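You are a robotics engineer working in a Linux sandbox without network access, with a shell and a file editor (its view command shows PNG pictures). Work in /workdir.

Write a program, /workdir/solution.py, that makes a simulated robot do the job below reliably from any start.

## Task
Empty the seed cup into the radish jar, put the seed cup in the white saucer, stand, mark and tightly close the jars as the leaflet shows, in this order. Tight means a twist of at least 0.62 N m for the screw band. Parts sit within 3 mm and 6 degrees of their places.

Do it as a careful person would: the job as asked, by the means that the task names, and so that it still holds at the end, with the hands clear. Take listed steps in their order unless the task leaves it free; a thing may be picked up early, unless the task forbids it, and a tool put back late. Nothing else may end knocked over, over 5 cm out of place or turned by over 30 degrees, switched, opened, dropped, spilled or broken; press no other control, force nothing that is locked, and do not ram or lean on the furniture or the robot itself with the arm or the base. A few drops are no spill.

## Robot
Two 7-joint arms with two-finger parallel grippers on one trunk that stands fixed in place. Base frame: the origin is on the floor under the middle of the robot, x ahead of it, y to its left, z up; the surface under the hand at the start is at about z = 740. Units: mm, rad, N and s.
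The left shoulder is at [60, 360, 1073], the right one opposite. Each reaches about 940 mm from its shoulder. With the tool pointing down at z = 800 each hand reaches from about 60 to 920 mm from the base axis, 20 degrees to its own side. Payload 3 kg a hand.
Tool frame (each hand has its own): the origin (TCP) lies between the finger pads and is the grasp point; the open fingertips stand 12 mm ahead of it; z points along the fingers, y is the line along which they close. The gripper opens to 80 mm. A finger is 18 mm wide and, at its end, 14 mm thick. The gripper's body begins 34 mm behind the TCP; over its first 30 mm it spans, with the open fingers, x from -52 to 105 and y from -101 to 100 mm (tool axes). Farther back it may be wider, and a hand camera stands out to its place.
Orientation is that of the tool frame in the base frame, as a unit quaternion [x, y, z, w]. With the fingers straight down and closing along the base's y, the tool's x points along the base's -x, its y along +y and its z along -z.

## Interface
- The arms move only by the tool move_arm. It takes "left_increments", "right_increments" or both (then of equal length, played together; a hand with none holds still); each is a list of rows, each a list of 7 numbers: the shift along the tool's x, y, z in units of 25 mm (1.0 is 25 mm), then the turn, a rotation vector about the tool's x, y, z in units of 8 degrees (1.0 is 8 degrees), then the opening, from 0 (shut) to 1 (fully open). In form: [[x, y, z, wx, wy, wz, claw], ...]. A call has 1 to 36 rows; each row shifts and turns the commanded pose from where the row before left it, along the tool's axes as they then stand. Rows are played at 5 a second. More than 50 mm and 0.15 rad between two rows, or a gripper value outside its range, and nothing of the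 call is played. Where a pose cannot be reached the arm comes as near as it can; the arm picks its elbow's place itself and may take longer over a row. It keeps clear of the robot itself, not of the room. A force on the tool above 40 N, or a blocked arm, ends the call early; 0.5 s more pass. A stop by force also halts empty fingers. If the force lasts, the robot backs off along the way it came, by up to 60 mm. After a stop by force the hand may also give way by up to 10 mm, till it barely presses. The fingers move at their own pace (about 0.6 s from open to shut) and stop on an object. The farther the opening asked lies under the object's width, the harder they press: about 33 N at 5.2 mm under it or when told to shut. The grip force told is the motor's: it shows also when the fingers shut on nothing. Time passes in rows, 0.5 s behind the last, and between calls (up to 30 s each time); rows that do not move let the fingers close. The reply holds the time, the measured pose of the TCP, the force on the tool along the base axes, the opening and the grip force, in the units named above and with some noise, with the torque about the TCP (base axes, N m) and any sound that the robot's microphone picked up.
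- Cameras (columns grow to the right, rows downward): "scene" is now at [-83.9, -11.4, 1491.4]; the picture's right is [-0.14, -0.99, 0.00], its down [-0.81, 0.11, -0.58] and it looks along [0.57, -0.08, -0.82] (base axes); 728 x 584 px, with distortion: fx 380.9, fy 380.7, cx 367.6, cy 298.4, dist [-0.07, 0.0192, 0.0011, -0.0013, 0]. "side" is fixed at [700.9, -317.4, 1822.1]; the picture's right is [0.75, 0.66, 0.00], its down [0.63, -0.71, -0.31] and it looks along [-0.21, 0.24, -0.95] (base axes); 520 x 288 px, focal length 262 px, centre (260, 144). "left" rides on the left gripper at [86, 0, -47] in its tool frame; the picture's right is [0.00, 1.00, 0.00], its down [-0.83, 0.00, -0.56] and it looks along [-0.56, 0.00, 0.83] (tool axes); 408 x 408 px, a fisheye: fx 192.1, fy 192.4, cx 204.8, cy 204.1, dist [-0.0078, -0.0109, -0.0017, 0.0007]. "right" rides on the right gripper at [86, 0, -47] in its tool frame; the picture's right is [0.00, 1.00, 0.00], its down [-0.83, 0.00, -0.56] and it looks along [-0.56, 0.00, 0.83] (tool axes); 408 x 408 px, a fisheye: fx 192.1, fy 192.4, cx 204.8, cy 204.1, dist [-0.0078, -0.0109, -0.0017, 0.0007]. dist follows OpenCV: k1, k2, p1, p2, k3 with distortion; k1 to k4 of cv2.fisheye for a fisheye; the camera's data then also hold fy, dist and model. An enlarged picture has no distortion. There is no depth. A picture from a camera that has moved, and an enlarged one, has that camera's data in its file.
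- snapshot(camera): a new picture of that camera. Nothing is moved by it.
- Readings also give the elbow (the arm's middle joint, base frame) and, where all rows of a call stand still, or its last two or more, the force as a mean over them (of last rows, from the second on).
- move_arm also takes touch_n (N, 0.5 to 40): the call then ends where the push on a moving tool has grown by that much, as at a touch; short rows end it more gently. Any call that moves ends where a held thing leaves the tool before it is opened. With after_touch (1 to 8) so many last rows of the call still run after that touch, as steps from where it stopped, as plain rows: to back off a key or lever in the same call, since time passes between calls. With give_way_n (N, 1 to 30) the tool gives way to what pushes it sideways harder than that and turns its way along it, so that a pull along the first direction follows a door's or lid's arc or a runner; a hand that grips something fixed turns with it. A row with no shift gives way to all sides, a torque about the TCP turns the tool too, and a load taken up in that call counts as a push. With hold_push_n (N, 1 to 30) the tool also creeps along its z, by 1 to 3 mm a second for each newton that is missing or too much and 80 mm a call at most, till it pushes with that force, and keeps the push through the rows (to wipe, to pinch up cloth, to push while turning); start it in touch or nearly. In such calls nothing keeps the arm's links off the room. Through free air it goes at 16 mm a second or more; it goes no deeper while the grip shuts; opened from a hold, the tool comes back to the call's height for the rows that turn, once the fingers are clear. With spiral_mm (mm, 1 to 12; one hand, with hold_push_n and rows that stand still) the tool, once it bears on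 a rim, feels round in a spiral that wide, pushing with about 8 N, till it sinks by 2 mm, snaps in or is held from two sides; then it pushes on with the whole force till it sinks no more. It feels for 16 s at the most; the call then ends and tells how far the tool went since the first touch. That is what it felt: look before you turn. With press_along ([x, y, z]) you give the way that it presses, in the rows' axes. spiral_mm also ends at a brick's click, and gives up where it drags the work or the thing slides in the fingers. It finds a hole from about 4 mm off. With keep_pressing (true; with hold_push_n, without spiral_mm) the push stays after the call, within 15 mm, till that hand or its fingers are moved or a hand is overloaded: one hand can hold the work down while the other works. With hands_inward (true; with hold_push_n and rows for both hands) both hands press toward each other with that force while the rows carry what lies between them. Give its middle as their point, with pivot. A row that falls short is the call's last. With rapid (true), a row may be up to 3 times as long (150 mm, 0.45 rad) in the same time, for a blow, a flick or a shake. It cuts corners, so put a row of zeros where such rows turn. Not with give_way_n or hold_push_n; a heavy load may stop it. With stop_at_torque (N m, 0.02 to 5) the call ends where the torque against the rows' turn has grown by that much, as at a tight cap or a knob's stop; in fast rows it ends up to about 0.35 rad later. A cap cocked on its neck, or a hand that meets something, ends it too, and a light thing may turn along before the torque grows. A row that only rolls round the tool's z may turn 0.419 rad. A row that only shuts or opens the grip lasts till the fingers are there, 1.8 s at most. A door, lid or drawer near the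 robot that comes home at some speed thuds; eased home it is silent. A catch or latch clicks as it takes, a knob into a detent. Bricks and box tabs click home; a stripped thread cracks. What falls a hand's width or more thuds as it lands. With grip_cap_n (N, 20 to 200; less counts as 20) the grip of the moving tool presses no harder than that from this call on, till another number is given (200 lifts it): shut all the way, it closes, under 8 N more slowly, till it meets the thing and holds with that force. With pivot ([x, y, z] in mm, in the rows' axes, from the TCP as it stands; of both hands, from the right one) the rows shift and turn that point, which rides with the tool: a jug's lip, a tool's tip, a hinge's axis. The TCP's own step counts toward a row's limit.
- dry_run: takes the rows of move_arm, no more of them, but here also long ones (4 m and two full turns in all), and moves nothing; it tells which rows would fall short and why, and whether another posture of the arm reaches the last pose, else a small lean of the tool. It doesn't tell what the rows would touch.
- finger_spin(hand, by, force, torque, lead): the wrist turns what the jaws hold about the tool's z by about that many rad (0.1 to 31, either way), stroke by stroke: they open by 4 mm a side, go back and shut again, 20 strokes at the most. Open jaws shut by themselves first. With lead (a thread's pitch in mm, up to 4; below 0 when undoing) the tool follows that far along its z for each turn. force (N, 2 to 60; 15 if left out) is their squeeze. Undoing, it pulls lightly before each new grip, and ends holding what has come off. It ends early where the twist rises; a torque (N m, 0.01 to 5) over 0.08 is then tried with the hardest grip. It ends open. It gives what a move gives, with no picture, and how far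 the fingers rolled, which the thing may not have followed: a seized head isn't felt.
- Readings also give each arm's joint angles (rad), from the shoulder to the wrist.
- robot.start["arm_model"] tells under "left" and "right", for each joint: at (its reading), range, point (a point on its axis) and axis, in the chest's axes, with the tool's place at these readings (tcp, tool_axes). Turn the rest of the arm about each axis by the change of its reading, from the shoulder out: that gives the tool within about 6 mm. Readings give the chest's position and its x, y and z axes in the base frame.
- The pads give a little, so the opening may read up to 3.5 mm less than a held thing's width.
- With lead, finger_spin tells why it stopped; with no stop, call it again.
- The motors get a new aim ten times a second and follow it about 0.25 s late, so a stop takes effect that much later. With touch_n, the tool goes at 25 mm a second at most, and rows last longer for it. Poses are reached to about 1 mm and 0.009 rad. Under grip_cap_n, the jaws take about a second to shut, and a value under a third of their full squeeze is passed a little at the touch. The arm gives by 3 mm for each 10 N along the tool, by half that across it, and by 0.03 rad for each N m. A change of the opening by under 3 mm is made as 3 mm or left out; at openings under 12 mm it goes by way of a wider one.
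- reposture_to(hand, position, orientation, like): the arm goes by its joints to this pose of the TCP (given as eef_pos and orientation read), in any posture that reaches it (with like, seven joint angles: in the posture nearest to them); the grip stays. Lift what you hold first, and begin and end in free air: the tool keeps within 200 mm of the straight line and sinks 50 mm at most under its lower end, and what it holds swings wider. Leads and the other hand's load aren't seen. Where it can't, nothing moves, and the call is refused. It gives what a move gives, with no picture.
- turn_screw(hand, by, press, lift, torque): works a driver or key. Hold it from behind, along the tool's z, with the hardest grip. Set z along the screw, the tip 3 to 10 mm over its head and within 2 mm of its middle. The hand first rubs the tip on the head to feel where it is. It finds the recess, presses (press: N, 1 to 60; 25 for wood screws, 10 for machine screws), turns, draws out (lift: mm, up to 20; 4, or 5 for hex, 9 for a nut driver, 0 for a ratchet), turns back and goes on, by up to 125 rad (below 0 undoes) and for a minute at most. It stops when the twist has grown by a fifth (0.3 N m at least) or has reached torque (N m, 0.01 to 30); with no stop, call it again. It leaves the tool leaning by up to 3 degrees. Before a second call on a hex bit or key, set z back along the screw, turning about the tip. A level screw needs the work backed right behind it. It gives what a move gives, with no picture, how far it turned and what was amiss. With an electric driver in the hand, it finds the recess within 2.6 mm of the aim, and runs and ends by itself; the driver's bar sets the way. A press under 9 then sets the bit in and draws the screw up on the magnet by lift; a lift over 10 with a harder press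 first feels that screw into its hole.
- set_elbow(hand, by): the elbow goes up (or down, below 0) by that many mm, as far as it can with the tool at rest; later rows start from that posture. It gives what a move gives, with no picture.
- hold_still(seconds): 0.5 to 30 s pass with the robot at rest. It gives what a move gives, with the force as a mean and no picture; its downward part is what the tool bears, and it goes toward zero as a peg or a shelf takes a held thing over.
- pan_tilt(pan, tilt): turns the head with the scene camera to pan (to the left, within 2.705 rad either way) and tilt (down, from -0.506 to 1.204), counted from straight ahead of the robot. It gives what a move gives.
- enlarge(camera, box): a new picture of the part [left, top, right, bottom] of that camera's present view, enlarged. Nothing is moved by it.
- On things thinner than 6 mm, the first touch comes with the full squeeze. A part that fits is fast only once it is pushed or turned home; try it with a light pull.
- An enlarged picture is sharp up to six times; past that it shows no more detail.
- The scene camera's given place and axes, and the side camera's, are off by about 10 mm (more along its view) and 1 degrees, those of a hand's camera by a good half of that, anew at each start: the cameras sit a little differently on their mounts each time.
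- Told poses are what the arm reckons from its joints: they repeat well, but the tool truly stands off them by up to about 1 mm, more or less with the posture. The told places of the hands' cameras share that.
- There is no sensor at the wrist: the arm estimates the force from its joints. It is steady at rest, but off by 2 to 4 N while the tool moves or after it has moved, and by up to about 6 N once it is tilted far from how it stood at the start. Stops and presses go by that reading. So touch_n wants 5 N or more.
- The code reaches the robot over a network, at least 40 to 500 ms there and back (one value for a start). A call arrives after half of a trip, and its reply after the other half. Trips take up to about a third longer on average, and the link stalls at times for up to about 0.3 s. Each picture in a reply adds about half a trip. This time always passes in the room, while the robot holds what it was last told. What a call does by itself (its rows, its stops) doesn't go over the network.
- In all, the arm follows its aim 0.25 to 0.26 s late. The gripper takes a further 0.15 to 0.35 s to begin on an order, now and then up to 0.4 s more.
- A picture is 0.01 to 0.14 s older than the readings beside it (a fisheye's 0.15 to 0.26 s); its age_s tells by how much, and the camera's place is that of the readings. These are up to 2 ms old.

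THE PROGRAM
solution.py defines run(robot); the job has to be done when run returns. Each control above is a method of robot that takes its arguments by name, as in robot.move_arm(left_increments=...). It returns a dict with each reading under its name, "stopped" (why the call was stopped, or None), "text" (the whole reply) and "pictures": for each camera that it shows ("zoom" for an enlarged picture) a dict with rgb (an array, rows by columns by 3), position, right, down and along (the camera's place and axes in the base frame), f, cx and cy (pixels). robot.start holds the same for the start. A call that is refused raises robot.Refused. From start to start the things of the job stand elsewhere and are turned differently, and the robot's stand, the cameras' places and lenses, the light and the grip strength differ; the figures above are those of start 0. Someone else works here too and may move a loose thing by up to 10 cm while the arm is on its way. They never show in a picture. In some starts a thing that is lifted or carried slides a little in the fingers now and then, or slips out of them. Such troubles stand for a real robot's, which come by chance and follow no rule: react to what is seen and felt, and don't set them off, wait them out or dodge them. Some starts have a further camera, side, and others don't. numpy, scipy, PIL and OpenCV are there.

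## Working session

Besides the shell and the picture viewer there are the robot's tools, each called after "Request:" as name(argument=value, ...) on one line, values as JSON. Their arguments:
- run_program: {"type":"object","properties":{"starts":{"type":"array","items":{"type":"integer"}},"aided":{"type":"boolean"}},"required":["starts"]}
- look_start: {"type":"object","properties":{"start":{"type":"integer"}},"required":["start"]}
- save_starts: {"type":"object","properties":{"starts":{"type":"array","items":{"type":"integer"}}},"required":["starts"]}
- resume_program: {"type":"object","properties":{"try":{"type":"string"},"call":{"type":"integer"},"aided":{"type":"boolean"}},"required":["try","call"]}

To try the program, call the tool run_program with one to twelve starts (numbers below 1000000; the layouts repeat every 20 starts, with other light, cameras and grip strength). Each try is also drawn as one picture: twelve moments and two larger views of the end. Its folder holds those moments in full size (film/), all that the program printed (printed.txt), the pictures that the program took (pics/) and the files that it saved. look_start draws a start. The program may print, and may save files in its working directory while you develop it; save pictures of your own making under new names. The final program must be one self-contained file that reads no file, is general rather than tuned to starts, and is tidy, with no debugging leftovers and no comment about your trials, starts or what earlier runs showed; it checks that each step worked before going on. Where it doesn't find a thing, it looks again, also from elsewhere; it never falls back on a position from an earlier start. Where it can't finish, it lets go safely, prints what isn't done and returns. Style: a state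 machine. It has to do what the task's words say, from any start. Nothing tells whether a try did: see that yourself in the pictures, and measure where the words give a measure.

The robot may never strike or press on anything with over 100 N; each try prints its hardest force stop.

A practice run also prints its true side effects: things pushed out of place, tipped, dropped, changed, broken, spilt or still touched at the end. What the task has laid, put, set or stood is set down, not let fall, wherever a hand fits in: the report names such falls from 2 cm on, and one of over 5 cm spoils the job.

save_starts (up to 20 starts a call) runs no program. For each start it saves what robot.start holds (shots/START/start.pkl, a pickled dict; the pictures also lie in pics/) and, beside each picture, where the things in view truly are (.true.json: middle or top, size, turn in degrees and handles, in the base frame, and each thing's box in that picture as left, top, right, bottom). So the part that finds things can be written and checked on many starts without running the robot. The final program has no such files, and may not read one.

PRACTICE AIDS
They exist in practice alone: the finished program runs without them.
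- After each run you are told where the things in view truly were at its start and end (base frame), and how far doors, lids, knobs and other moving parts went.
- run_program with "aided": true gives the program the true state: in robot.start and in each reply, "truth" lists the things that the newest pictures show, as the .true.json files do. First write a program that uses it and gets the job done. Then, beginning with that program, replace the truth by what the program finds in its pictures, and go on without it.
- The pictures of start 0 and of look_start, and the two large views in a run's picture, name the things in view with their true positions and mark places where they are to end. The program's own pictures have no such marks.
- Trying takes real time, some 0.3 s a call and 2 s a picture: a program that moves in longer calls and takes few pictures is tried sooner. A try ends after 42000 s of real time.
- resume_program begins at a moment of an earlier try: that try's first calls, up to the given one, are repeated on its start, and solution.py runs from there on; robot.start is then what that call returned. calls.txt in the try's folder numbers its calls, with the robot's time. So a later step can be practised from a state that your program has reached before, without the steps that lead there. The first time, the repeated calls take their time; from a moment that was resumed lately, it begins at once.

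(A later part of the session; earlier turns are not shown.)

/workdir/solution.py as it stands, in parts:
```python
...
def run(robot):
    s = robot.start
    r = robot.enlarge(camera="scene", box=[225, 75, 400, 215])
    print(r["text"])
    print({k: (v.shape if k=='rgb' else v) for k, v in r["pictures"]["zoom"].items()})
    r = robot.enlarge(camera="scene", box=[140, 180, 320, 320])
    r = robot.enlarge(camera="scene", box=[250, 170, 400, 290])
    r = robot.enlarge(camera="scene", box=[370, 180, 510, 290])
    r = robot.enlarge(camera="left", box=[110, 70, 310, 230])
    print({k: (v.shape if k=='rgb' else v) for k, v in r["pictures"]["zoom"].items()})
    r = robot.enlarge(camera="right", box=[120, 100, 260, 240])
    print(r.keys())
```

View /workdir/runs/002_start0/film.png

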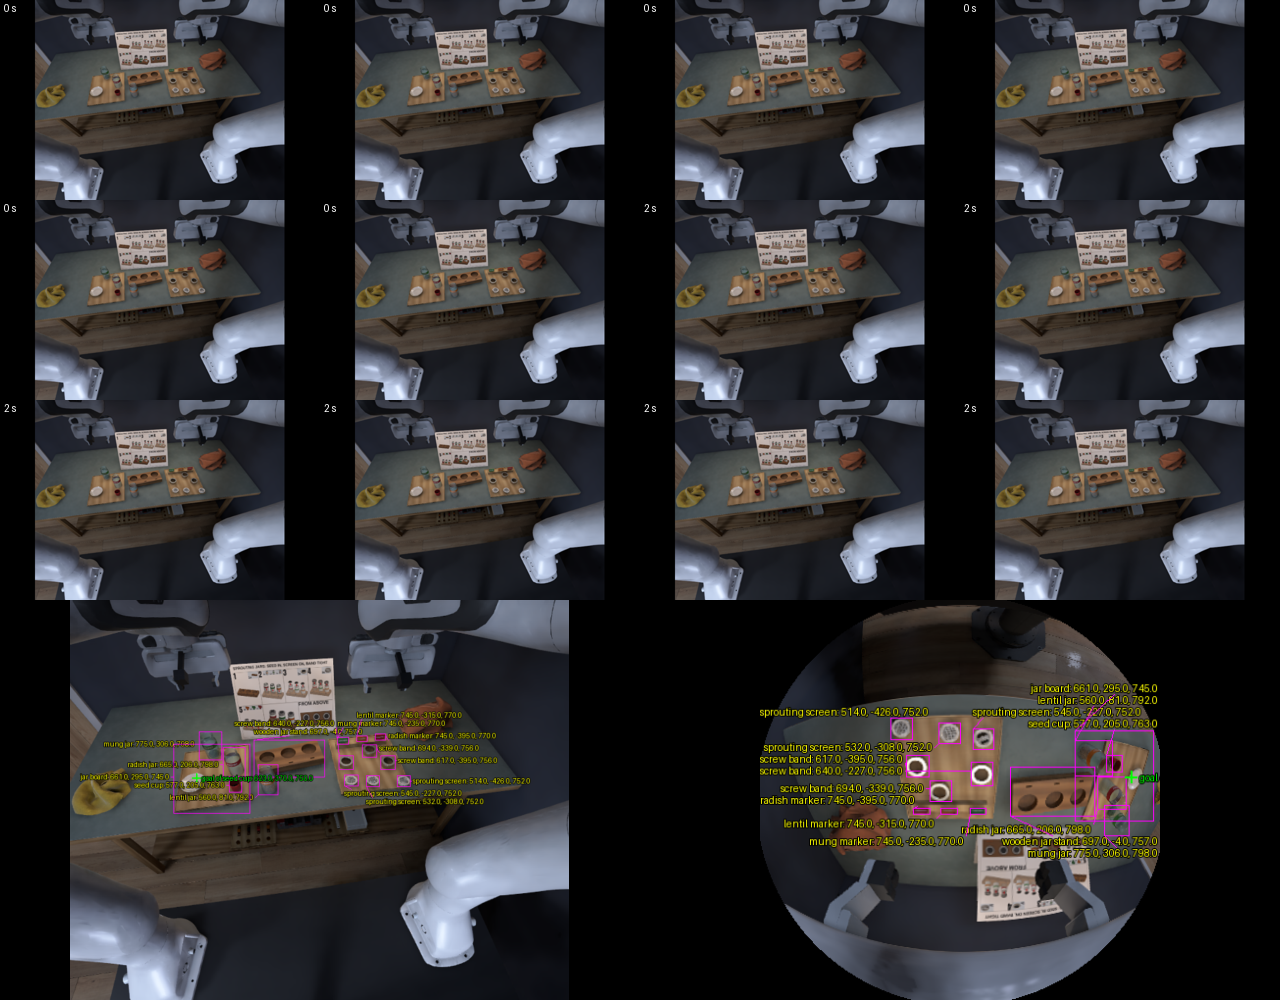

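```bash
cd /workdir; cat > sheet.py <<'EOF'
import pickle, numpy as np, cv2, json
ims=[]
for s in range(20):
    d=pickle.load(open(f'shots/{s}/start.pkl','rb'))
    p=d['pictures']['scene']['rgb']
    print(s,p.shape,list(d['pictures']),d['left_eef_pos'],d['right_eef_pos'],d['head pan, tilt'],d['chest position'],d['pictures']['scene']['position'],d['pictures']['scene']['f'], d['pictures']['left']['f'],d['pictures']['left']['rgb'].shape, d['pictures']['left'].get('model'))
    im=cv2.resize(p,(728,584))[30:400].copy()
    cv2.putText(im,str(s),(5,30),0,1,(255,255,0),2)
    ims.append(im)
for k in range(0,20,6):
    g=ims[k:k+6]
    while len(g)<6: g.append(np.zeros_like(ims[0]))
    cv2.imwrite(f'pics/sheet{k//6}.png',np.vstack([np.hstack(g[i:i+2]) for i in (0,2,4)])[...,::-1])
for s in range(20):
    T={}
    th=json.load(open(f'shots/{s}/pics/000_scene.true.json'))['things']
    print(s)
    for t in th: print('   ',t['name'],t.get('centre',t.get('top')),t['size'],t['yaw'],t.get('foot_top_z'))
EOF
python3 sheet.py
```

```text
0 (584, 728, 3) ['scene', 'right', 'left', 'side'] [625.6, 213.5, 1139.8] [508.3, -272.5, 1153.7] [-0.141, 0.958] [0.1, -0.1, 1073.0] [ -83.9  -11.4 1491.4] 380.9 192.1 (408, 408, 3) fisheye
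1 (584, 728, 3) ['scene', 'right', 'left', 'side'] [658.7, 200.5, 1208.0] [512.2, -335.7, 1123.4] [-0.009, 0.78] [-0.0, 0.2, 1073.2] [-7.1800e+01 -8.0000e-01  1.5069e+03] 313.8 192.1 (408, 408, 3) fisheye
2 (584, 728, 3) ['scene', 'right', 'left', 'side'] [528.0, 206.0, 1202.5] [547.7, -315.1, 1209.6] [0.0, 0.731] [0.1, -0.1, 1073.1] [-6.9000e+01  1.0000e-01  1.5115e+03] 301.1 192.1 (408, 408, 3) fisheye
3 (584, 728, 3) ['scene', 'right', 'left', 'side'] [595.1, 131.3, 1187.2] [534.5, -354.9, 1205.8] [-0.038, 0.806] [0.0, -0.0, 1073.0] [ -73.3   -3.5 1504.4] 316.0 192.1 (408, 408, 3) fisheye
4 (584, 728, 3) ['scene', 'right', 'left', 'side'] [582.2, 213.0, 1166.5] [534.2, -169.3, 1216.5] [0.073, 0.773] [-0.1, -0.0, 1072.9] [ -71.5    6.8 1507.5] 330.2 192.1 (408, 408, 3) fisheye
5 (584, 728, 3) ['scene', 'right', 'left', 'side'] [676.3, 116.6, 1147.8] [531.7, -348.7, 1219.4] [-0.038, 0.829] [0.2, -0.1, 1072.9] [ -74.6   -3.5 1502.5] 369.5 192.1 (408, 408, 3) fisheye
6 (584, 728, 3) ['scene', 'right', 'left', 'side'] [568.6, 171.5, 1135.5] [463.9, -262.7, 1162.4] [0.098, 0.96] [-0.0, 0.1, 1073.1] [ -83.6    7.8 1491.3] 390.2 192.1 (408, 408, 3) fisheye
7 (584, 728, 3) ['scene', 'right', 'left', 'side'] [574.2, 123.8, 1144.5] [518.8, -264.2, 1220.1] [-0.04, 0.794] [0.2, 0.1, 1072.9] [ -72.6   -3.7 1505.5] 309.0 192.1 (408, 408, 3) fisheye
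8 (584, 728, 3) ['scene', 'right', 'left', 'side'] [615.6, 241.0, 1136.7] [588.1, -233.2, 1220.0] [-0.014, 0.721] [-0.0, 0.1, 1072.9] [-6.8500e+01 -1.3000e+00  1.5125e+03] 348.5 192.1 (408, 408, 3) fisheye
9 (584, 728, 3) ['scene', 'right', 'left', 'side'] [548.1, 195.5, 1141.7] [540.9, -283.4, 1231.1] [0.005, 0.827] [0.1, -0.0, 1072.8] [-7.4400e+01  4.0000e-01  1.5026e+03] 306.1 192.1 (408, 408, 3) fisheye
10 (584, 728, 3) ['scene', 'right', 'left', 'side'] [536.9, 128.8, 1142.1] [594.4, -305.9, 1207.6] [-0.077, 0.728] [-0.0, -0.1, 1073.0] [ -69.2   -7.3 1511.7] 302.7 192.1 (408, 408, 3) fisheye
11 (584, 728, 3) ['scene', 'right', 'left', 'side'] [659.8, 170.8, 1132.2] [584.7, -296.2, 1176.4] [-0.019, 0.777] [0.0, 0.1, 1073.0] [ -71.5   -1.8 1507.3] 335.3 192.1 (408, 408, 3) fisheye
12 (584, 728, 3) ['scene', 'right', 'left', 'side'] [603.9, 301.9, 1123.7] [471.4, -267.8, 1151.7] [0.082, 0.792] [-0.0, 0.1, 1072.9] [ -72.7    7.5 1505.8] 358.6 192.1 (408, 408, 3) fisheye
13 (584, 728, 3) ['scene', 'right', 'left', 'side'] [657.2, 165.6, 1217.9] [523.5, -266.3, 1154.9] [-0.009, 0.714] [-0.2, -0.1, 1072.9] [-6.8300e+01 -1.0000e+00  1.5131e+03] 328.3 192.1 (408, 408, 3) fisheye
14 (584, 728, 3) ['scene', 'right', 'left', 'side'] [521.3, 198.0, 1206.5] [560.3, -193.4, 1194.3] [0.072, 0.759] [0.1, -0.0, 1073.0] [ -70.8    6.6 1508.9] 332.0 192.1 (408, 408, 3) fisheye
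15 (584, 728, 3) ['scene', 'right', 'left', 'side'] [545.5, 200.0, 1224.8] [566.3, -400.8, 1230.5] [-0.061, 0.81] [-0.0, -0.0, 1072.9] [ -73.6   -5.4 1504.1] 357.5 192.1 (408, 408, 3) fisheye
16 (584, 728, 3) ['scene', 'right', 'left', 'side'] [571.4, 247.6, 1217.5] [502.2, -165.8, 1146.7] [-0.021, 0.766] [-0.1, -0.0, 1073.0] [ -70.9   -2.  1508.2] 311.4 192.1 (408, 408, 3) fisheye
17 (584, 728, 3) ['scene', 'right', 'left', 'side'] [507.0, 140.9, 1165.7] [456.2, -321.5, 1192.9] [-0.126, 0.803] [0.1, -0.1, 1073.0] [ -73.7  -11.4 1504.8] 354.1 192.1 (408, 408, 3) fisheye
18 (584, 728, 3) ['scene', 'right', 'left', 'side'] [642.0, 180.8, 1193.2] [548.2, -210.7, 1156.8] [-0.161, 0.997] [0.1, 0.0, 1073.0] [ -86.9  -12.5 1488.3] 343.8 192.1 (408, 408, 3) fisheye
19 (584, 728, 3) ['scene', 'right', 'left', 'side'] [575.9, 148.0, 1188.0] [554.7, -376.2, 1229.6] [-0.026, 0.955] [-0.1, 0.2, 1073.0] [ -82.9   -2.2 1491.7] 390.6 192.1 (408, 408, 3) fisheye
0
    seed cup [577.0, 205.0, 763.0] [40.0, 39.0, 34.0] -165.0 [746.0, 780.0]
    radish jar [665.0, 206.0, 798.0] [58.0, 58.0, 105.0] -93.0 [746.0, 851.0]
    cup saucer [623.0, 370.0, 750.0] [57.0, 57.0] 101.0 None
    wooden jar stand [697.0, -4.0, 757.0] [264.0, 112.0, 34.0] -82.0 [740.0, 774.0]
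    radish marker [745.0, -395.0, 770.0] [44.0, 4.0, 48.0] -90.0 [746.0, 794.0]
    sprouting screen [545.0, -227.0, 752.0] [49.0, 49.0, 13.0] -90.0 [746.0, 759.0]
    mung jar [775.0, 306.0, 798.0] [58.0, 58.0, 105.0] -93.0 [746.0, 851.0]
    mung marker [745.0, -235.0, 770.0] [44.0, 4.0, 48.0] -90.0 [746.0, 794.0]
    sprouting screen [532.0, -308.0, 752.0] [49.0, 49.0, 13.0] -18.0 [746.0, 759.0]
    lentil jar [560.0, 81.0, 792.0] [58.0, 58.0, 105.0] 84.0 [740.0, 845.0]
    lentil marker [745.0, -315.0, 770.0] [44.0, 4.0, 48.0] -90.0 [746.0, 794.0]
    sprouting screen [514.0, -426.0, 752.0] [49.0, 49.0, 13.0] -171.0 [746.0, 759.0]
    screw band [640.0, -227.0, 756.0] [56.0, 56.0, 20.0] 90.0 [746.0, 766.0]
    screw band [694.0, -339.0, 756.0] [56.0, 56.0, 20.0] 178.0 [746.0, 766.0]
    screw band [617.0, -395.0, 756.0] [56.0, 56.0, 20.0] 173.0 [746.0, 766.0]
    jar board [661.0, 295.0, 745.0] [270.0, 310.0, 10.0] -88.0 [740.0, 750.0]
1
    seed cup [541.0, 193.0, 763.0] [40.0, 39.0, 34.0] 171.0 [746.0, 780.0]
    radish jar [675.0, 238.0, 798.0] [58.0, 58.0, 105.0] 23.0 [746.0, 851.0]
    cup saucer [559.0, 321.0, 750.0] [57.0, 57.0] 70.0 None
    wooden jar stand [615.0, -37.0, 757.0] [264.0, 112.0, 34.0] 14.0 [740.0, 774.0]
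    radish marker [695.0, -395.0, 770.0] [44.0, 4.0, 48.0] -90.0 [746.0, 794.0]
    sprouting screen [492.0, -208.0, 752.0] [49.0, 49.0, 13.0] -81.0 [746.0, 759.0]
    mung jar [709.0, 391.0, 798.0] [58.0, 58.0, 105.0] -18.0 [746.0, 851.0]
    mung marker [695.0, -235.0, 770.0] [44.0, 4.0, 48.0] -90.0 [746.0, 794.0]
    sprouting screen [495.0, -315.0, 752.0] [49.0, 49.0, 13.0] -90.0 [746.0, 759.0]
    lentil jar [516.0, 104.0, 792.0] [58.0, 58.0, 105.0] 85.0 [740.0, 845.0]
    lentil marker [695.0, -315.0, 770.0] [44.0, 4.0, 48.0] -90.0 [746.0, 794.0]
    sprouting screen [518.0, -404.0, 752.0] [49.0, 49.0, 13.0] -19.0 [746.0, 759.0]
    screw band [590.0, -227.0, 756.0] [56.0, 56.0, 20.0] 90.0 [746.0, 766.0]
    screw band [606.0, -315.0, 756.0] [56.0, 56.0, 20.0] -50.0 [746.0, 766.0]
    screw band [607.0, -405.0, 756.0] [56.0, 56.0, 20.0] 90.0 [746.0, 766.0]
    copper coil [885.0, 225.0, 1485.0] [26.0, 26.0, 18.0] 90.0 [1476.0, 1494.0]
2
    seed cup [563.0, 225.0, 763.0] [40.0, 39.0, 34.0] 104.0 [746.0, 780.0]
    radish jar [730.0, 297.0, 798.0] [58.0, 58.0, 105.0] 36.0 [746.0, 851.0]
    cup saucer [602.0, 336.0, 750.0] [57.0, 57.0] -88.0 None
    wooden jar stand [617.0, 8.0, 757.0] [264.0, 112.0, 34.0] -89.0 [740.0, 774.0]
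    radish marker [791.0, -426.0, 770.0] [44.0, 4.0, 48.0] -91.0 [746.0, 794.0]
    sprouting screen [573.0, -245.0, 752.0] [49.0, 49.0, 13.0] 70.0 [746.0, 759.0]
    mung jar [765.0, 383.0, 798.0] [58.0, 58.0, 105.0] -90.0 [746.0, 851.0]
    mung marker [794.0, -266.0, 770.0] [44.0, 4.0, 48.0] -91.0 [746.0, 794.0]
    sprouting screen [593.0, -342.0, 752.0] [49.0, 49.0, 13.0] -91.0 [746.0, 759.0]
    lentil jar [765.0, 207.0, 798.0] [58.0, 58.0, 105.0] -90.0 [746.0, 851.0]
    lentil marker [793.0, -346.0, 770.0] [44.0, 4.0, 48.0] -91.0 [746.0, 794.0]
    sprouting screen [610.0, -422.0, 752.0] [49.0, 49.0, 13.0] -161.0 [746.0, 759.0]
    screw band [656.0, -256.0, 756.0] [56.0, 56.0, 20.0] 65.0 [746.0, 766.0]
    screw band [688.0, -344.0, 756.0] [56.0, 56.0, 20.0] 89.0 [746.0, 766.0]
    screw band [686.0, -432.0, 756.0] [56.0, 56.0, 20.0] 89.0 [746.0, 766.0]
3
    seed cup [545.0, 193.0, 763.0] [40.0, 39.0, 34.0] -65.0 [746.0, 780.0]
    radish jar [686.0, 295.0, 798.0] [58.0, 58.0, 105.0] -87.0 [746.0, 851.0]
    cup saucer [543.0, 341.0, 750.0] [57.0, 57.0] -87.0 None
    wooden jar stand [572.0, 3.0, 757.0] [264.0, 112.0, 34.0] -180.0 [740.0, 774.0]
    radish marker [695.0, -371.0, 770.0] [44.0, 4.0, 48.0] -87.0 [746.0, 794.0]
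    sprouting screen [486.0, -214.0, 752.0] [49.0, 49.0, 13.0] -87.0 [746.0, 759.0]
    mung jar [649.0, 390.0, 798.0] [58.0, 58.0, 105.0] 158.0 [746.0, 851.0]
    mung marker [686.0, -211.0, 770.0] [44.0, 4.0, 48.0] -87.0 [746.0, 794.0]
    sprouting screen [491.0, -302.0, 752.0] [49.0, 49.0, 13.0] -87.0 [746.0, 759.0]
    lentil jar [638.0, 204.0, 798.0] [58.0, 58.0, 105.0] 21.0 [746.0, 851.0]
    lentil marker [691.0, -291.0, 770.0] [44.0, 4.0, 48.0] -87.0 [746.0, 794.0]
    sprouting screen [496.0, -390.0, 752.0] [49.0, 49.0, 13.0] -87.0 [746.0, 759.0]
    screw band [626.0, -218.0, 756.0] [56.0, 56.0, 20.0] -165.0 [746.0, 766.0]
    screw band [586.0, -297.0, 756.0] [56.0, 56.0, 20.0] 93.0 [746.0, 766.0]
    screw band [650.0, -382.0, 756.0] [56.0, 56.0, 20.0] 10.0 [746.0, 766.0]
    copper coil [885.0, 165.0, 1485.0] [26.0, 26.0, 18.0] 90.0 [1476.0, 1494.0]
4
    seed cup [639.0, 268.0, 763.0] [40.0, 39.0, 34.0] 134.0 [746.0, 780.0]
    radish jar [741.0, 322.0, 798.0] [58.0, 58.0, 105.0] 65.0 [746.0, 851.0]
    cup saucer [575.0, 400.0, 750.0] [57.0, 57.0] -90.0 None
    wooden jar stand [620.0, 46.0, 757.0] [264.0, 112.0, 34.0] 153.0 [740.0, 774.0]
    radish marker [731.0, -349.0, 770.0] [44.0, 4.0, 48.0] -94.0 [746.0, 794.0]
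    sprouting screen [544.0, -166.0, 752.0] [49.0, 49.0, 13.0] -94.0 [746.0, 759.0]
    mung jar [755.0, 447.0, 798.0] [58.0, 58.0, 105.0] -153.0 [746.0, 851.0]
    mung marker [743.0, -189.0, 770.0] [44.0, 4.0, 48.0] -94.0 [746.0, 794.0]
    sprouting screen [538.0, -254.0, 752.0] [49.0, 49.0, 13.0] -94.0 [746.0, 759.0]
    lentil jar [552.0, 286.0, 798.0] [58.0, 58.0, 105.0] 27.0 [746.0, 851.0]
    lentil marker [737.0, -269.0, 770.0] [44.0, 4.0, 48.0] -94.0 [746.0, 794.0]
    sprouting screen [513.0, -337.0, 752.0] [49.0, 49.0, 13.0] 176.0 [746.0, 759.0]
    screw band [683.0, -162.0, 756.0] [56.0, 56.0, 20.0] -154.0 [746.0, 766.0]
    screw band [644.0, -251.0, 756.0] [56.0, 56.0, 20.0] -3.0 [746.0, 766.0]
    screw band [626.0, -349.0, 756.0] [56.0, 56.0, 20.0] 86.0 [746.0, 766.0]
    jar board [645.0, 345.0, 745.0] [270.0, 310.0, 10.0] -90.0 [740.0, 750.0]
5
    seed cup [574.0, 101.0, 757.0] [40.0, 39.0, 34.0] 46.0 [740.0, 774.0]
    radish jar [632.0, 296.0, 798.0] [58.0, 58.0, 105.0] -164.0 [746.0, 851.0]
    cup saucer [520.0, 307.0, 750.0] [57.0, 57.0] -90.0 None
    wooden jar stand [556.0, -97.0, 757.0] [264.0, 112.0, 34.0] -180.0 [740.0, 774.0]
    radish marker [669.0, -452.0, 770.0] [44.0, 4.0, 48.0] -102.0 [746.0, 794.0]
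    sprouting screen [494.0, -247.0, 752.0] [49.0, 49.0, 13.0] -161.0 [746.0, 759.0]
    mung jar [717.0, 396.0, 798.0] [58.0, 58.0, 105.0] 120.0 [746.0, 851.0]
    mung marker [702.0, -295.0, 770.0] [44.0, 4.0, 48.0] -102.0 [746.0, 794.0]
    sprouting screen [490.0, -332.0, 752.0] [49.0, 49.0, 13.0] -102.0 [746.0, 759.0]
    lentil jar [647.0, 211.0, 798.0] [58.0, 58.0, 105.0] -11.0 [746.0, 851.0]
    lentil marker [686.0, -374.0, 770.0] [44.0, 4.0, 48.0] -102.0 [746.0, 794.0]
    sprouting screen [472.0, -418.0, 752.0] [49.0, 49.0, 13.0] -102.0 [746.0, 759.0]
    screw band [615.0, -258.0, 756.0] [56.0, 56.0, 20.0] 95.0 [746.0, 766.0]
    screw band [615.0, -347.0, 756.0] [56.0, 56.0, 20.0] -171.0 [746.0, 766.0]
    screw band [565.0, -438.0, 756.0] [56.0, 56.0, 20.0] 78.0 [746.0, 766.0]
    leaflet [895.0, -11.0, 873.0] [420.0, 193.0, 265.0] -87.0 [740.0, 1005.0]
6
    seed cup [529.0, 53.0, 757.0] [40.0, 39.0, 34.0] 48.0 [740.0, 774.0]
    radish jar [579.0, 263.0, 798.0] [58.0, 58.0, 105.0] -119.0 [746.0, 851.0]
    cup saucer [584.0, 360.0, 750.0] [57.0, 57.0] -99.0 None
    wooden jar stand [683.0, -16.0, 757.0] [264.0, 112.0, 34.0] -93.0 [740.0, 774.0]
    radish marker [745.0, -395.0, 770.0] [44.0, 4.0, 48.0] -90.0 [746.0, 794.0]
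    sprouting screen [545.0, -227.0, 752.0] [49.0, 49.0, 13.0] -90.0 [746.0, 759.0]
    mung jar [721.0, 320.0, 798.0] [58.0, 58.0, 105.0] -152.0 [746.0, 851.0]
    mung marker [745.0, -235.0, 770.0] [44.0, 4.0, 48.0] -90.0 [746.0, 794.0]
    sprouting screen [545.0, -315.0, 752.0] [49.0, 49.0, 13.0] -90.0 [746.0, 759.0]
    lentil jar [681.0, 208.0, 798.0] [58.0, 58.0, 105.0] 41.0 [746.0, 851.0]
    lentil marker [745.0, -315.0, 770.0] [44.0, 4.0, 48.0] -90.0 [746.0, 794.0]
    sprouting screen [545.0, -403.0, 752.0] [49.0, 49.0, 13.0] -90.0 [746.0, 759.0]
    screw band [625.0, -226.0, 756.0] [56.0, 56.0, 20.0] -41.0 [746.0, 766.0]
    screw band [691.0, -325.0, 756.0] [56.0, 56.0, 20.0] -82.0 [746.0, 766.0]
    screw band [688.0, -413.0, 756.0] [56.0, 56.0, 20.0] 134.0 [746.0, 766.0]
    jar board [644.0, 294.0, 745.0] [270.0, 310.0, 10.0] -99.0 [740.0, 750.0]
7
    seed cup [585.0, 193.0, 763.0] [40.0, 39.0, 34.0] 42.0 [746.0, 780.0]
    radish jar [634.0, 290.0, 798.0] [58.0, 58.0, 105.0] 161.0 [746.0, 851.0]
    cup saucer [525.0, 350.0, 750.0] [57.0, 57.0] -90.0 None
    wooden jar stand [601.0, -6.0, 757.0] [264.0, 112.0, 34.0] 51.0 [740.0, 774.0]
    radish marker [692.0, -420.0, 770.0] [44.0, 4.0, 48.0] -88.0 [746.0, 794.0]
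    sprouting screen [467.0, -274.0, 752.0] [49.0, 49.0, 13.0] -153.0 [746.0, 759.0]
    mung jar [665.0, 383.0, 798.0] [58.0, 58.0, 105.0] -90.0 [746.0, 851.0]
    mung marker [685.0, -260.0, 770.0] [44.0, 4.0, 48.0] -88.0 [746.0, 794.0]
    sprouting screen [489.0, -348.0, 752.0] [49.0, 49.0, 13.0] -88.0 [746.0, 759.0]
    lentil jar [684.0, 200.0, 798.0] [58.0, 58.0, 105.0] 100.0 [746.0, 851.0]
    lentil marker [688.0, -340.0, 770.0] [44.0, 4.0, 48.0] -88.0 [746.0, 794.0]
    sprouting screen [476.0, -422.0, 752.0] [49.0, 49.0, 13.0] 148.0 [746.0, 759.0]
    screw band [625.0, -264.0, 756.0] [56.0, 56.0, 20.0] -147.0 [746.0, 766.0]
    screw band [584.0, -344.0, 756.0] [56.0, 56.0, 20.0] 92.0 [746.0, 766.0]
    screw band [603.0, -434.0, 756.0] [56.0, 56.0, 20.0] -174.0 [746.0, 766.0]
    jar board [595.0, 295.0, 745.0] [270.0, 310.0, 10.0] -90.0 [740.0, 750.0]
8
    seed cup [590.0, 159.0, 757.0] [40.0, 39.0, 34.0] -172.0 [740.0, 774.0]
    radish jar [820.0, 350.0, 798.0] [58.0, 58.0, 105.0] -89.0 [746.0, 851.0]
    cup saucer [665.0, 380.0, 750.0] [57.0, 57.0] -179.0 None
    wooden jar stand [794.0, 59.0, 757.0] [264.0, 112.0, 34.0] 6.0 [740.0, 774.0]
    radish marker [834.0, -377.0, 770.0] [44.0, 4.0, 48.0] -96.0 [746.0, 794.0]
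    sprouting screen [631.0, -204.0, 752.0] [49.0, 49.0, 13.0] -129.0 [746.0, 759.0]
    mung jar [775.0, 451.0, 798.0] [58.0, 58.0, 105.0] 56.0 [746.0, 851.0]
    mung marker [849.0, -218.0, 770.0] [44.0, 4.0, 48.0] -96.0 [746.0, 794.0]
    sprouting screen [642.0, -278.0, 752.0] [49.0, 49.0, 13.0] -96.0 [746.0, 759.0]
    lentil jar [600.0, 65.0, 792.0] [58.0, 58.0, 105.0] 80.0 [740.0, 845.0]
    lentil marker [841.0, -298.0, 770.0] [44.0, 4.0, 48.0] -96.0 [746.0, 794.0]
    sprouting screen [634.0, -366.0, 752.0] [49.0, 49.0, 13.0] -96.0 [746.0, 759.0]
    screw band [767.0, -199.0, 756.0] [56.0, 56.0, 20.0] 156.0 [746.0, 766.0]
    screw band [737.0, -287.0, 756.0] [56.0, 56.0, 20.0] 84.0 [746.0, 766.0]
    screw band [728.0, -375.0, 756.0] [56.0, 56.0, 20.0] 84.0 [746.0, 766.0]
    white saucer [665.0, 380.0, 753.0] [94.0, 92.0, 15.0] -179.0 [746.0, 761.0]
9
    seed cup [539.0, 325.0, 763.0] [40.0, 39.0, 34.0] 166.0 [746.0, 780.0]
    radish jar [497.0, 77.0, 792.0] [58.0, 58.0, 105.0] -26.0 [740.0, 845.0]
    cup saucer [561.0, 436.0, 750.0] [57.0, 57.0] -85.0 None
    wooden jar stand [676.0, 48.0, 757.0] [264.0, 112.0, 34.0] 95.0 [740.0, 774.0]
    radish marker [695.0, -345.0, 770.0] [44.0, 4.0, 48.0] -90.0 [746.0, 794.0]
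    sprouting screen [495.0, -177.0, 752.0] [49.0, 49.0, 13.0] -90.0 [746.0, 759.0]
    mung jar [717.0, 435.0, 799.0] [58.0, 58.0, 105.0] 67.0 [746.0, 852.0]
    mung marker [695.0, -185.0, 770.0] [44.0, 4.0, 48.0] -90.0 [746.0, 794.0]
    sprouting screen [495.0, -265.0, 752.0] [49.0, 49.0, 13.0] -90.0 [746.0, 759.0]
    lentil jar [654.0, 326.0, 798.0] [58.0, 58.0, 105.0] 74.0 [746.0, 851.0]
    lentil marker [695.0, -265.0, 770.0] [44.0, 4.0, 48.0] -90.0 [746.0, 794.0]
    sprouting screen [524.0, -343.0, 752.0] [49.0, 49.0, 13.0] -94.0 [746.0, 759.0]
    screw band [590.0, -177.0, 756.0] [56.0, 56.0, 20.0] 90.0 [746.0, 766.0]
    screw band [650.0, -263.0, 756.0] [56.0, 56.0, 20.0] 175.0 [746.0, 766.0]
    screw band [645.0, -366.0, 756.0] [56.0, 56.0, 20.0] 15.0 [746.0, 766.0]
    jar board [595.0, 345.0, 745.0] [270.0, 310.0, 10.0] -90.0 [740.0, 750.0]
10
    seed cup [655.0, 190.0, 763.0] [40.0, 39.0, 34.0] 57.0 [746.0, 780.0]
    radish jar [779.0, 291.0, 798.0] [58.0, 58.0, 105.0] -89.0 [746.0, 851.0]
    cup saucer [672.0, 318.0, 750.0] [57.0, 57.0] 105.0 None
    wooden jar stand [709.0, -9.0, 757.0] [264.0, 112.0, 34.0] -64.0 [740.0, 774.0]
    radish marker [795.0, -395.0, 770.0] [44.0, 4.0, 48.0] -90.0 [746.0, 794.0]
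    sprouting screen [595.0, -227.0, 752.0] [49.0, 49.0, 13.0] -90.0 [746.0, 759.0]
    mung jar [778.0, 379.0, 798.0] [58.0, 58.0, 105.0] -89.0 [746.0, 851.0]
    mung marker [795.0, -235.0, 770.0] [44.0, 4.0, 48.0] -90.0 [746.0, 794.0]
    sprouting screen [595.0, -315.0, 752.0] [49.0, 49.0, 13.0] -90.0 [746.0, 759.0]
    lentil jar [781.0, 203.0, 798.0] [58.0, 58.0, 105.0] -89.0 [746.0, 851.0]
    lentil marker [795.0, -315.0, 770.0] [44.0, 4.0, 48.0] -90.0 [746.0, 794.0]
    sprouting screen [606.0, -393.0, 752.0] [49.0, 49.0, 13.0] 8.0 [746.0, 759.0]
    screw band [690.0, -227.0, 756.0] [56.0, 56.0, 20.0] 90.0 [746.0, 766.0]
    screw band [722.0, -312.0, 756.0] [56.0, 56.0, 20.0] -65.0 [746.0, 766.0]
    screw band [690.0, -403.0, 756.0] [56.0, 56.0, 20.0] 90.0 [746.0, 766.0]
11
    seed cup [549.0, 269.0, 763.0] [40.0, 39.0, 34.0] 14.0 [746.0, 780.0]
    radish jar [666.0, 298.0, 798.0] [58.0, 58.0, 105.0] -88.0 [746.0, 851.0]
    cup saucer [530.0, 388.0, 751.0] [57.0, 57.0] 94.0 None
    wooden jar stand [643.0, -5.0, 757.0] [264.0, 112.0, 34.0] -106.0 [740.0, 774.0]
    radish marker [690.0, -385.0, 770.0] [44.0, 4.0, 48.0] -90.0 [746.0, 794.0]
    sprouting screen [490.0, -217.0, 752.0] [49.0, 49.0, 13.0] -90.0 [746.0, 759.0]
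    mung jar [634.0, 392.0, 798.0] [58.0, 58.0, 105.0] 149.0 [746.0, 851.0]
    mung marker [690.0, -225.0, 770.0] [44.0, 4.0, 48.0] -90.0 [746.0, 794.0]
    sprouting screen [490.0, -305.0, 752.0] [49.0, 49.0, 13.0] -90.0 [746.0, 759.0]
    lentil jar [628.0, 220.0, 798.0] [58.0, 58.0, 105.0] 171.0 [746.0, 851.0]
    lentil marker [690.0, -305.0, 770.0] [44.0, 4.0, 48.0] -90.0 [746.0, 794.0]
    sprouting screen [490.0, -393.0, 752.0] [49.0, 49.0, 13.0] -90.0 [746.0, 759.0]
    screw band [626.0, -221.0, 756.0] [56.0, 56.0, 20.0] 96.0 [746.0, 766.0]
    screw band [585.0, -305.0, 756.0] [56.0, 56.0, 20.0] 90.0 [746.0, 766.0]
    screw band [585.0, -393.0, 756.0] [56.0, 56.0, 20.0] 90.0 [746.0, 766.0]
    jar board [596.0, 296.0, 745.0] [270.0, 310.0, 10.0] -88.0 [740.0, 750.0]
12
    seed cup [523.0, 266.0, 763.0] [40.0, 39.0, 34.0] -142.0 [746.0, 780.0]
    radish jar [697.0, 255.0, 798.0] [58.0, 58.0, 105.0] -13.0 [746.0, 851.0]
    cup saucer [518.0, 399.0, 750.0] [57.0, 57.0] 171.0 None
    wooden jar stand [614.0, 45.0, 757.0] [264.0, 112.0, 34.0] -85.0 [740.0, 774.0]
    radish marker [698.0, -329.0, 770.0] [44.0, 4.0, 48.0] -87.0 [746.0, 794.0]
    sprouting screen [467.0, -187.0, 752.0] [49.0, 49.0, 13.0] 55.0 [746.0, 759.0]
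    mung jar [635.0, 454.0, 799.0] [58.0, 58.0, 105.0] 175.0 [746.0, 852.0]
    mung marker [689.0, -170.0, 770.0] [44.0, 4.0, 48.0] -87.0 [746.0, 794.0]
    sprouting screen [494.0, -260.0, 752.0] [49.0, 49.0, 13.0] -87.0 [746.0, 759.0]
    lentil jar [465.0, 109.0, 792.0] [58.0, 58.0, 105.0] 61.0 [740.0, 845.0]
    lentil marker [694.0, -249.0, 770.0] [44.0, 4.0, 48.0] -87.0 [746.0, 794.0]
    sprouting screen [497.0, -328.0, 752.0] [49.0, 49.0, 13.0] 112.0 [746.0, 759.0]
    screw band [589.0, -153.0, 756.0] [56.0, 56.0, 20.0] -131.0 [746.0, 766.0]
    screw band [635.0, -245.0, 756.0] [56.0, 56.0, 20.0] -10.0 [746.0, 766.0]
    screw band [593.0, -343.0, 756.0] [56.0, 56.0, 20.0] 93.0 [746.0, 766.0]
    jar board [612.0, 350.0, 745.0] [270.0, 310.0, 10.0] -87.0 [740.0, 750.0]
13
    seed cup [674.0, 258.0, 763.0] [40.0, 39.0, 34.0] -2.0 [746.0, 780.0]
    radish jar [718.0, 181.0, 792.0] [58.0, 58.0, 105.0] -42.0 [740.0, 845.0]
    cup saucer [681.0, 377.0, 750.0] [57.0, 57.0] -104.0 None
    wooden jar stand [776.0, 0.0, 757.0] [264.0, 112.0, 34.0] 153.0 [740.0, 774.0]
    radish marker [853.0, -363.0, 770.0] [44.0, 4.0, 48.0] -87.0 [746.0, 794.0]
    sprouting screen [615.0, -184.0, 752.0] [49.0, 49.0, 13.0] -7.0 [746.0, 759.0]
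    mung jar [801.0, 367.0, 798.0] [58.0, 58.0, 105.0] -38.0 [746.0, 851.0]
    mung marker [846.0, -203.0, 770.0] [44.0, 4.0, 48.0] -87.0 [746.0, 794.0]
    sprouting screen [623.0, -276.0, 752.0] [49.0, 49.0, 13.0] -28.0 [746.0, 759.0]
    lentil jar [815.0, 257.0, 798.0] [58.0, 58.0, 105.0] -90.0 [746.0, 851.0]
    lentil marker [850.0, -283.0, 770.0] [44.0, 4.0, 48.0] -87.0 [746.0, 794.0]
    sprouting screen [632.0, -388.0, 752.0] [49.0, 49.0, 13.0] -120.0 [746.0, 759.0]
    screw band [789.0, -191.0, 756.0] [56.0, 56.0, 20.0] -128.0 [746.0, 766.0]
    screw band [798.0, -297.0, 756.0] [56.0, 56.0, 20.0] -176.0 [746.0, 766.0]
    screw band [749.0, -376.0, 756.0] [56.0, 56.0, 20.0] 93.0 [746.0, 766.0]
14
    seed cup [607.0, 176.0, 757.0] [40.0, 39.0, 34.0] 173.0 [740.0, 774.0]
    radish jar [736.0, 349.0, 798.0] [58.0, 58.0, 105.0] 83.0 [746.0, 851.0]
    cup saucer [617.0, 401.0, 750.0] [57.0, 57.0] 99.0 None
    wooden jar stand [613.0, 60.0, 757.0] [264.0, 112.0, 34.0] -8.0 [740.0, 774.0]
    radish marker [741.0, -345.0, 770.0] [44.0, 4.0, 48.0] -93.0 [746.0, 794.0]
    sprouting screen [537.0, -181.0, 752.0] [49.0, 49.0, 13.0] 115.0 [746.0, 759.0]
    mung jar [715.0, 433.0, 798.0] [58.0, 58.0, 105.0] -90.0 [746.0, 851.0]
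    mung marker [748.0, -185.0, 770.0] [44.0, 4.0, 48.0] -93.0 [746.0, 794.0]
    sprouting screen [545.0, -256.0, 752.0] [49.0, 49.0, 13.0] -93.0 [746.0, 759.0]
    lentil jar [540.0, 263.0, 798.0] [58.0, 58.0, 105.0] 60.0 [746.0, 851.0]
    lentil marker [745.0, -265.0, 770.0] [44.0, 4.0, 48.0] -93.0 [746.0, 794.0]
    sprouting screen [541.0, -344.0, 752.0] [49.0, 49.0, 13.0] -93.0 [746.0, 759.0]
    screw band [637.0, -181.0, 756.0] [56.0, 56.0, 20.0] 177.0 [746.0, 766.0]
    screw band [638.0, -273.0, 756.0] [56.0, 56.0, 20.0] 62.0 [746.0, 766.0]
    screw band [679.0, -362.0, 756.0] [56.0, 56.0, 20.0] -162.0 [746.0, 766.0]
15
    seed cup [462.0, 130.0, 757.0] [40.0, 39.0, 34.0] -146.0 [740.0, 774.0]
    radish jar [676.0, 299.0, 798.0] [58.0, 58.0, 105.0] 0.0 [746.0, 851.0]
    cup saucer [518.0, 339.0, 750.0] [57.0, 57.0] -172.0 None
    wooden jar stand [552.0, -12.0, 757.0] [264.0, 112.0, 34.0] -2.0 [740.0, 774.0]
    radish marker [687.0, -412.0, 770.0] [44.0, 4.0, 48.0] -93.0 [746.0, 794.0]
    sprouting screen [487.0, -254.0, 752.0] [49.0, 49.0, 13.0] -65.0 [746.0, 759.0]
    mung jar [697.0, 394.0, 798.0] [58.0, 58.0, 105.0] -113.0 [746.0, 851.0]
    mung marker [694.0, -252.0, 770.0] [44.0, 4.0, 48.0] -93.0 [746.0, 794.0]
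    sprouting screen [491.0, -323.0, 752.0] [49.0, 49.0, 13.0] -93.0 [746.0, 759.0]
    lentil jar [629.0, 215.0, 798.0] [58.0, 58.0, 105.0] -16.0 [746.0, 851.0]
    lentil marker [690.0, -332.0, 770.0] [44.0, 4.0, 48.0] -93.0 [746.0, 794.0]
    sprouting screen [471.0, -427.0, 752.0] [49.0, 49.0, 13.0] -2.0 [746.0, 759.0]
    screw band [590.0, -239.0, 756.0] [56.0, 56.0, 20.0] 87.0 [746.0, 766.0]
    screw band [602.0, -344.0, 756.0] [56.0, 56.0, 20.0] -178.0 [746.0, 766.0]
    screw band [581.0, -415.0, 756.0] [56.0, 56.0, 20.0] 87.0 [746.0, 766.0]
16
    seed cup [533.0, 291.0, 763.0] [40.0, 39.0, 34.0] -22.0 [746.0, 780.0]
    radish jar [717.0, 346.0, 798.0] [58.0, 58.0, 105.0] -89.0 [746.0, 851.0]
    cup saucer [617.0, 424.0, 750.0] [57.0, 57.0] 8.0 None
    wooden jar stand [705.0, 46.0, 757.0] [264.0, 112.0, 34.0] 86.0 [740.0, 774.0]
    radish marker [739.0, -358.0, 770.0] [44.0, 4.0, 48.0] -92.0 [746.0, 794.0]
    sprouting screen [544.0, -184.0, 752.0] [49.0, 49.0, 13.0] -92.0 [746.0, 759.0]
    mung jar [744.0, 448.0, 799.0] [58.0, 58.0, 105.0] 161.0 [746.0, 851.0]
    mung marker [744.0, -198.0, 770.0] [44.0, 4.0, 48.0] -92.0 [746.0, 794.0]
    sprouting screen [539.0, -249.0, 752.0] [49.0, 49.0, 13.0] 96.0 [746.0, 759.0]
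    lentil jar [756.0, 261.0, 798.0] [58.0, 58.0, 105.0] 74.0 [746.0, 851.0]
    lentil marker [741.0, -278.0, 770.0] [44.0, 4.0, 48.0] -92.0 [746.0, 794.0]
    sprouting screen [547.0, -369.0, 752.0] [49.0, 49.0, 13.0] -74.0 [746.0, 759.0]
    screw band [639.0, -187.0, 756.0] [56.0, 56.0, 20.0] 88.0 [746.0, 766.0]
    screw band [636.0, -275.0, 756.0] [56.0, 56.0, 20.0] 88.0 [746.0, 766.0]
    screw band [659.0, -367.0, 756.0] [56.0, 56.0, 20.0] 155.0 [746.0, 766.0]
    band board [641.0, -275.0, 754.0] [270.0, 310.0, 28.0] -92.0 [740.0, 768.0]
17
    seed cup [505.0, 43.0, 757.0] [40.0, 39.0, 34.0] -5.0 [740.0, 774.0]
    radish jar [558.0, 152.0, 792.0] [58.0, 58.0, 105.0] 162.0 [740.0, 845.0]
    cup saucer [621.0, 414.0, 750.0] [57.0, 57.0] -177.0 None
    wooden jar stand [712.0, 35.0, 757.0] [264.0, 112.0, 34.0] -94.0 [740.0, 774.0]
    radish marker [760.0, -377.0, 770.0] [44.0, 4.0, 48.0] -85.0 [746.0, 794.0]
    sprouting screen [537.0, -216.0, 752.0] [49.0, 49.0, 13.0] 35.0 [746.0, 759.0]
    mung jar [715.0, 433.0, 798.0] [58.0, 58.0, 105.0] -90.0 [746.0, 851.0]
    mung marker [745.0, -217.0, 770.0] [44.0, 4.0, 48.0] -85.0 [746.0, 794.0]
    sprouting screen [526.0, -311.0, 752.0] [49.0, 49.0, 13.0] 50.0 [746.0, 759.0]
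    lentil jar [732.0, 296.0, 798.0] [58.0, 58.0, 105.0] 128.0 [746.0, 851.0]
    lentil marker [752.0, -297.0, 770.0] [44.0, 4.0, 48.0] -85.0 [746.0, 794.0]
    sprouting screen [562.0, -404.0, 752.0] [49.0, 49.0, 13.0] -85.0 [746.0, 759.0]
    screw band [639.0, -219.0, 756.0] [56.0, 56.0, 20.0] 95.0 [746.0, 766.0]
    screw band [648.0, -307.0, 756.0] [56.0, 56.0, 20.0] 95.0 [746.0, 766.0]
    screw band [656.0, -395.0, 756.0] [56.0, 56.0, 20.0] 95.0 [746.0, 766.0]
18
    seed cup [621.0, 259.0, 763.0] [40.0, 39.0, 34.0] -12.0 [746.0, 780.0]
    radish jar [603.0, 129.0, 792.0] [58.0, 58.0, 105.0] 96.0 [740.0, 845.0]
    cup saucer [687.0, 367.0, 750.0] [57.0, 57.0] 48.0 None
    wooden jar stand [728.0, 39.0, 757.0] [264.0, 112.0, 34.0] -91.0 [740.0, 774.0]
    radish marker [845.0, -345.0, 770.0] [44.0, 4.0, 48.0] -90.0 [746.0, 794.0]
    sprouting screen [645.0, -177.0, 752.0] [49.0, 49.0, 13.0] -90.0 [746.0, 759.0]
    mung jar [834.0, 378.0, 798.0] [58.0, 58.0, 105.0] -55.0 [746.0, 851.0]
    mung marker [845.0, -185.0, 770.0] [44.0, 4.0, 48.0] -90.0 [746.0, 794.0]
    sprouting screen [645.0, -265.0, 752.0] [49.0, 49.0, 13.0] -90.0 [746.0, 759.0]
    lentil jar [815.0, 257.0, 798.0] [58.0, 58.0, 105.0] -90.0 [746.0, 851.0]
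    lentil marker [845.0, -265.0, 770.0] [44.0, 4.0, 48.0] -90.0 [746.0, 794.0]
    sprouting screen [634.0, -349.0, 752.0] [49.0, 49.0, 13.0] -180.0 [746.0, 759.0]
    screw band [764.0, -168.0, 756.0] [56.0, 56.0, 20.0] 21.0 [746.0, 766.0]
    screw band [736.0, -246.0, 756.0] [56.0, 56.0, 20.0] 89.0 [746.0, 766.0]
    screw band [766.0, -347.0, 756.0] [56.0, 56.0, 20.0] -71.0 [746.0, 766.0]
19
    seed cup [531.0, 210.0, 763.0] [40.0, 39.0, 34.0] -120.0 [746.0, 780.0]
    radish jar [639.0, 234.0, 798.0] [58.0, 58.0, 105.0] 3.0 [746.0, 851.0]
    cup saucer [525.0, 300.0, 750.0] [57.0, 57.0] -90.0 None
    wooden jar stand [598.0, -81.0, 757.0] [264.0, 112.0, 34.0] 157.0 [740.0, 774.0]
    radish marker [682.0, -446.0, 770.0] [44.0, 4.0, 48.0] -92.0 [746.0, 794.0]
    sprouting screen [482.0, -254.0, 752.0] [49.0, 49.0, 13.0] -159.0 [746.0, 759.0]
    mung jar [694.0, 326.0, 798.0] [58.0, 58.0, 105.0] -86.0 [746.0, 851.0]
    mung marker [689.0, -286.0, 770.0] [44.0, 4.0, 48.0] -92.0 [746.0, 794.0]
    sprouting screen [485.0, -358.0, 752.0] [49.0, 49.0, 13.0] -92.0 [746.0, 759.0]
    lentil jar [506.0, 76.0, 792.0] [58.0, 58.0, 105.0] 75.0 [740.0, 845.0]
    lentil marker [685.0, -366.0, 770.0] [44.0, 4.0, 48.0] -92.0 [746.0, 794.0]
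    sprouting screen [482.0, -446.0, 752.0] [49.0, 49.0, 13.0] -92.0 [746.0, 759.0]
    screw band [615.0, -299.0, 756.0] [56.0, 56.0, 20.0] 60.0 [746.0, 766.0]
    screw band [570.0, -379.0, 756.0] [56.0, 56.0, 20.0] -93.0 [746.0, 766.0]
    screw band [577.0, -450.0, 756.0] [56.0, 56.0, 20.0] 88.0 [746.0, 766.0]
```

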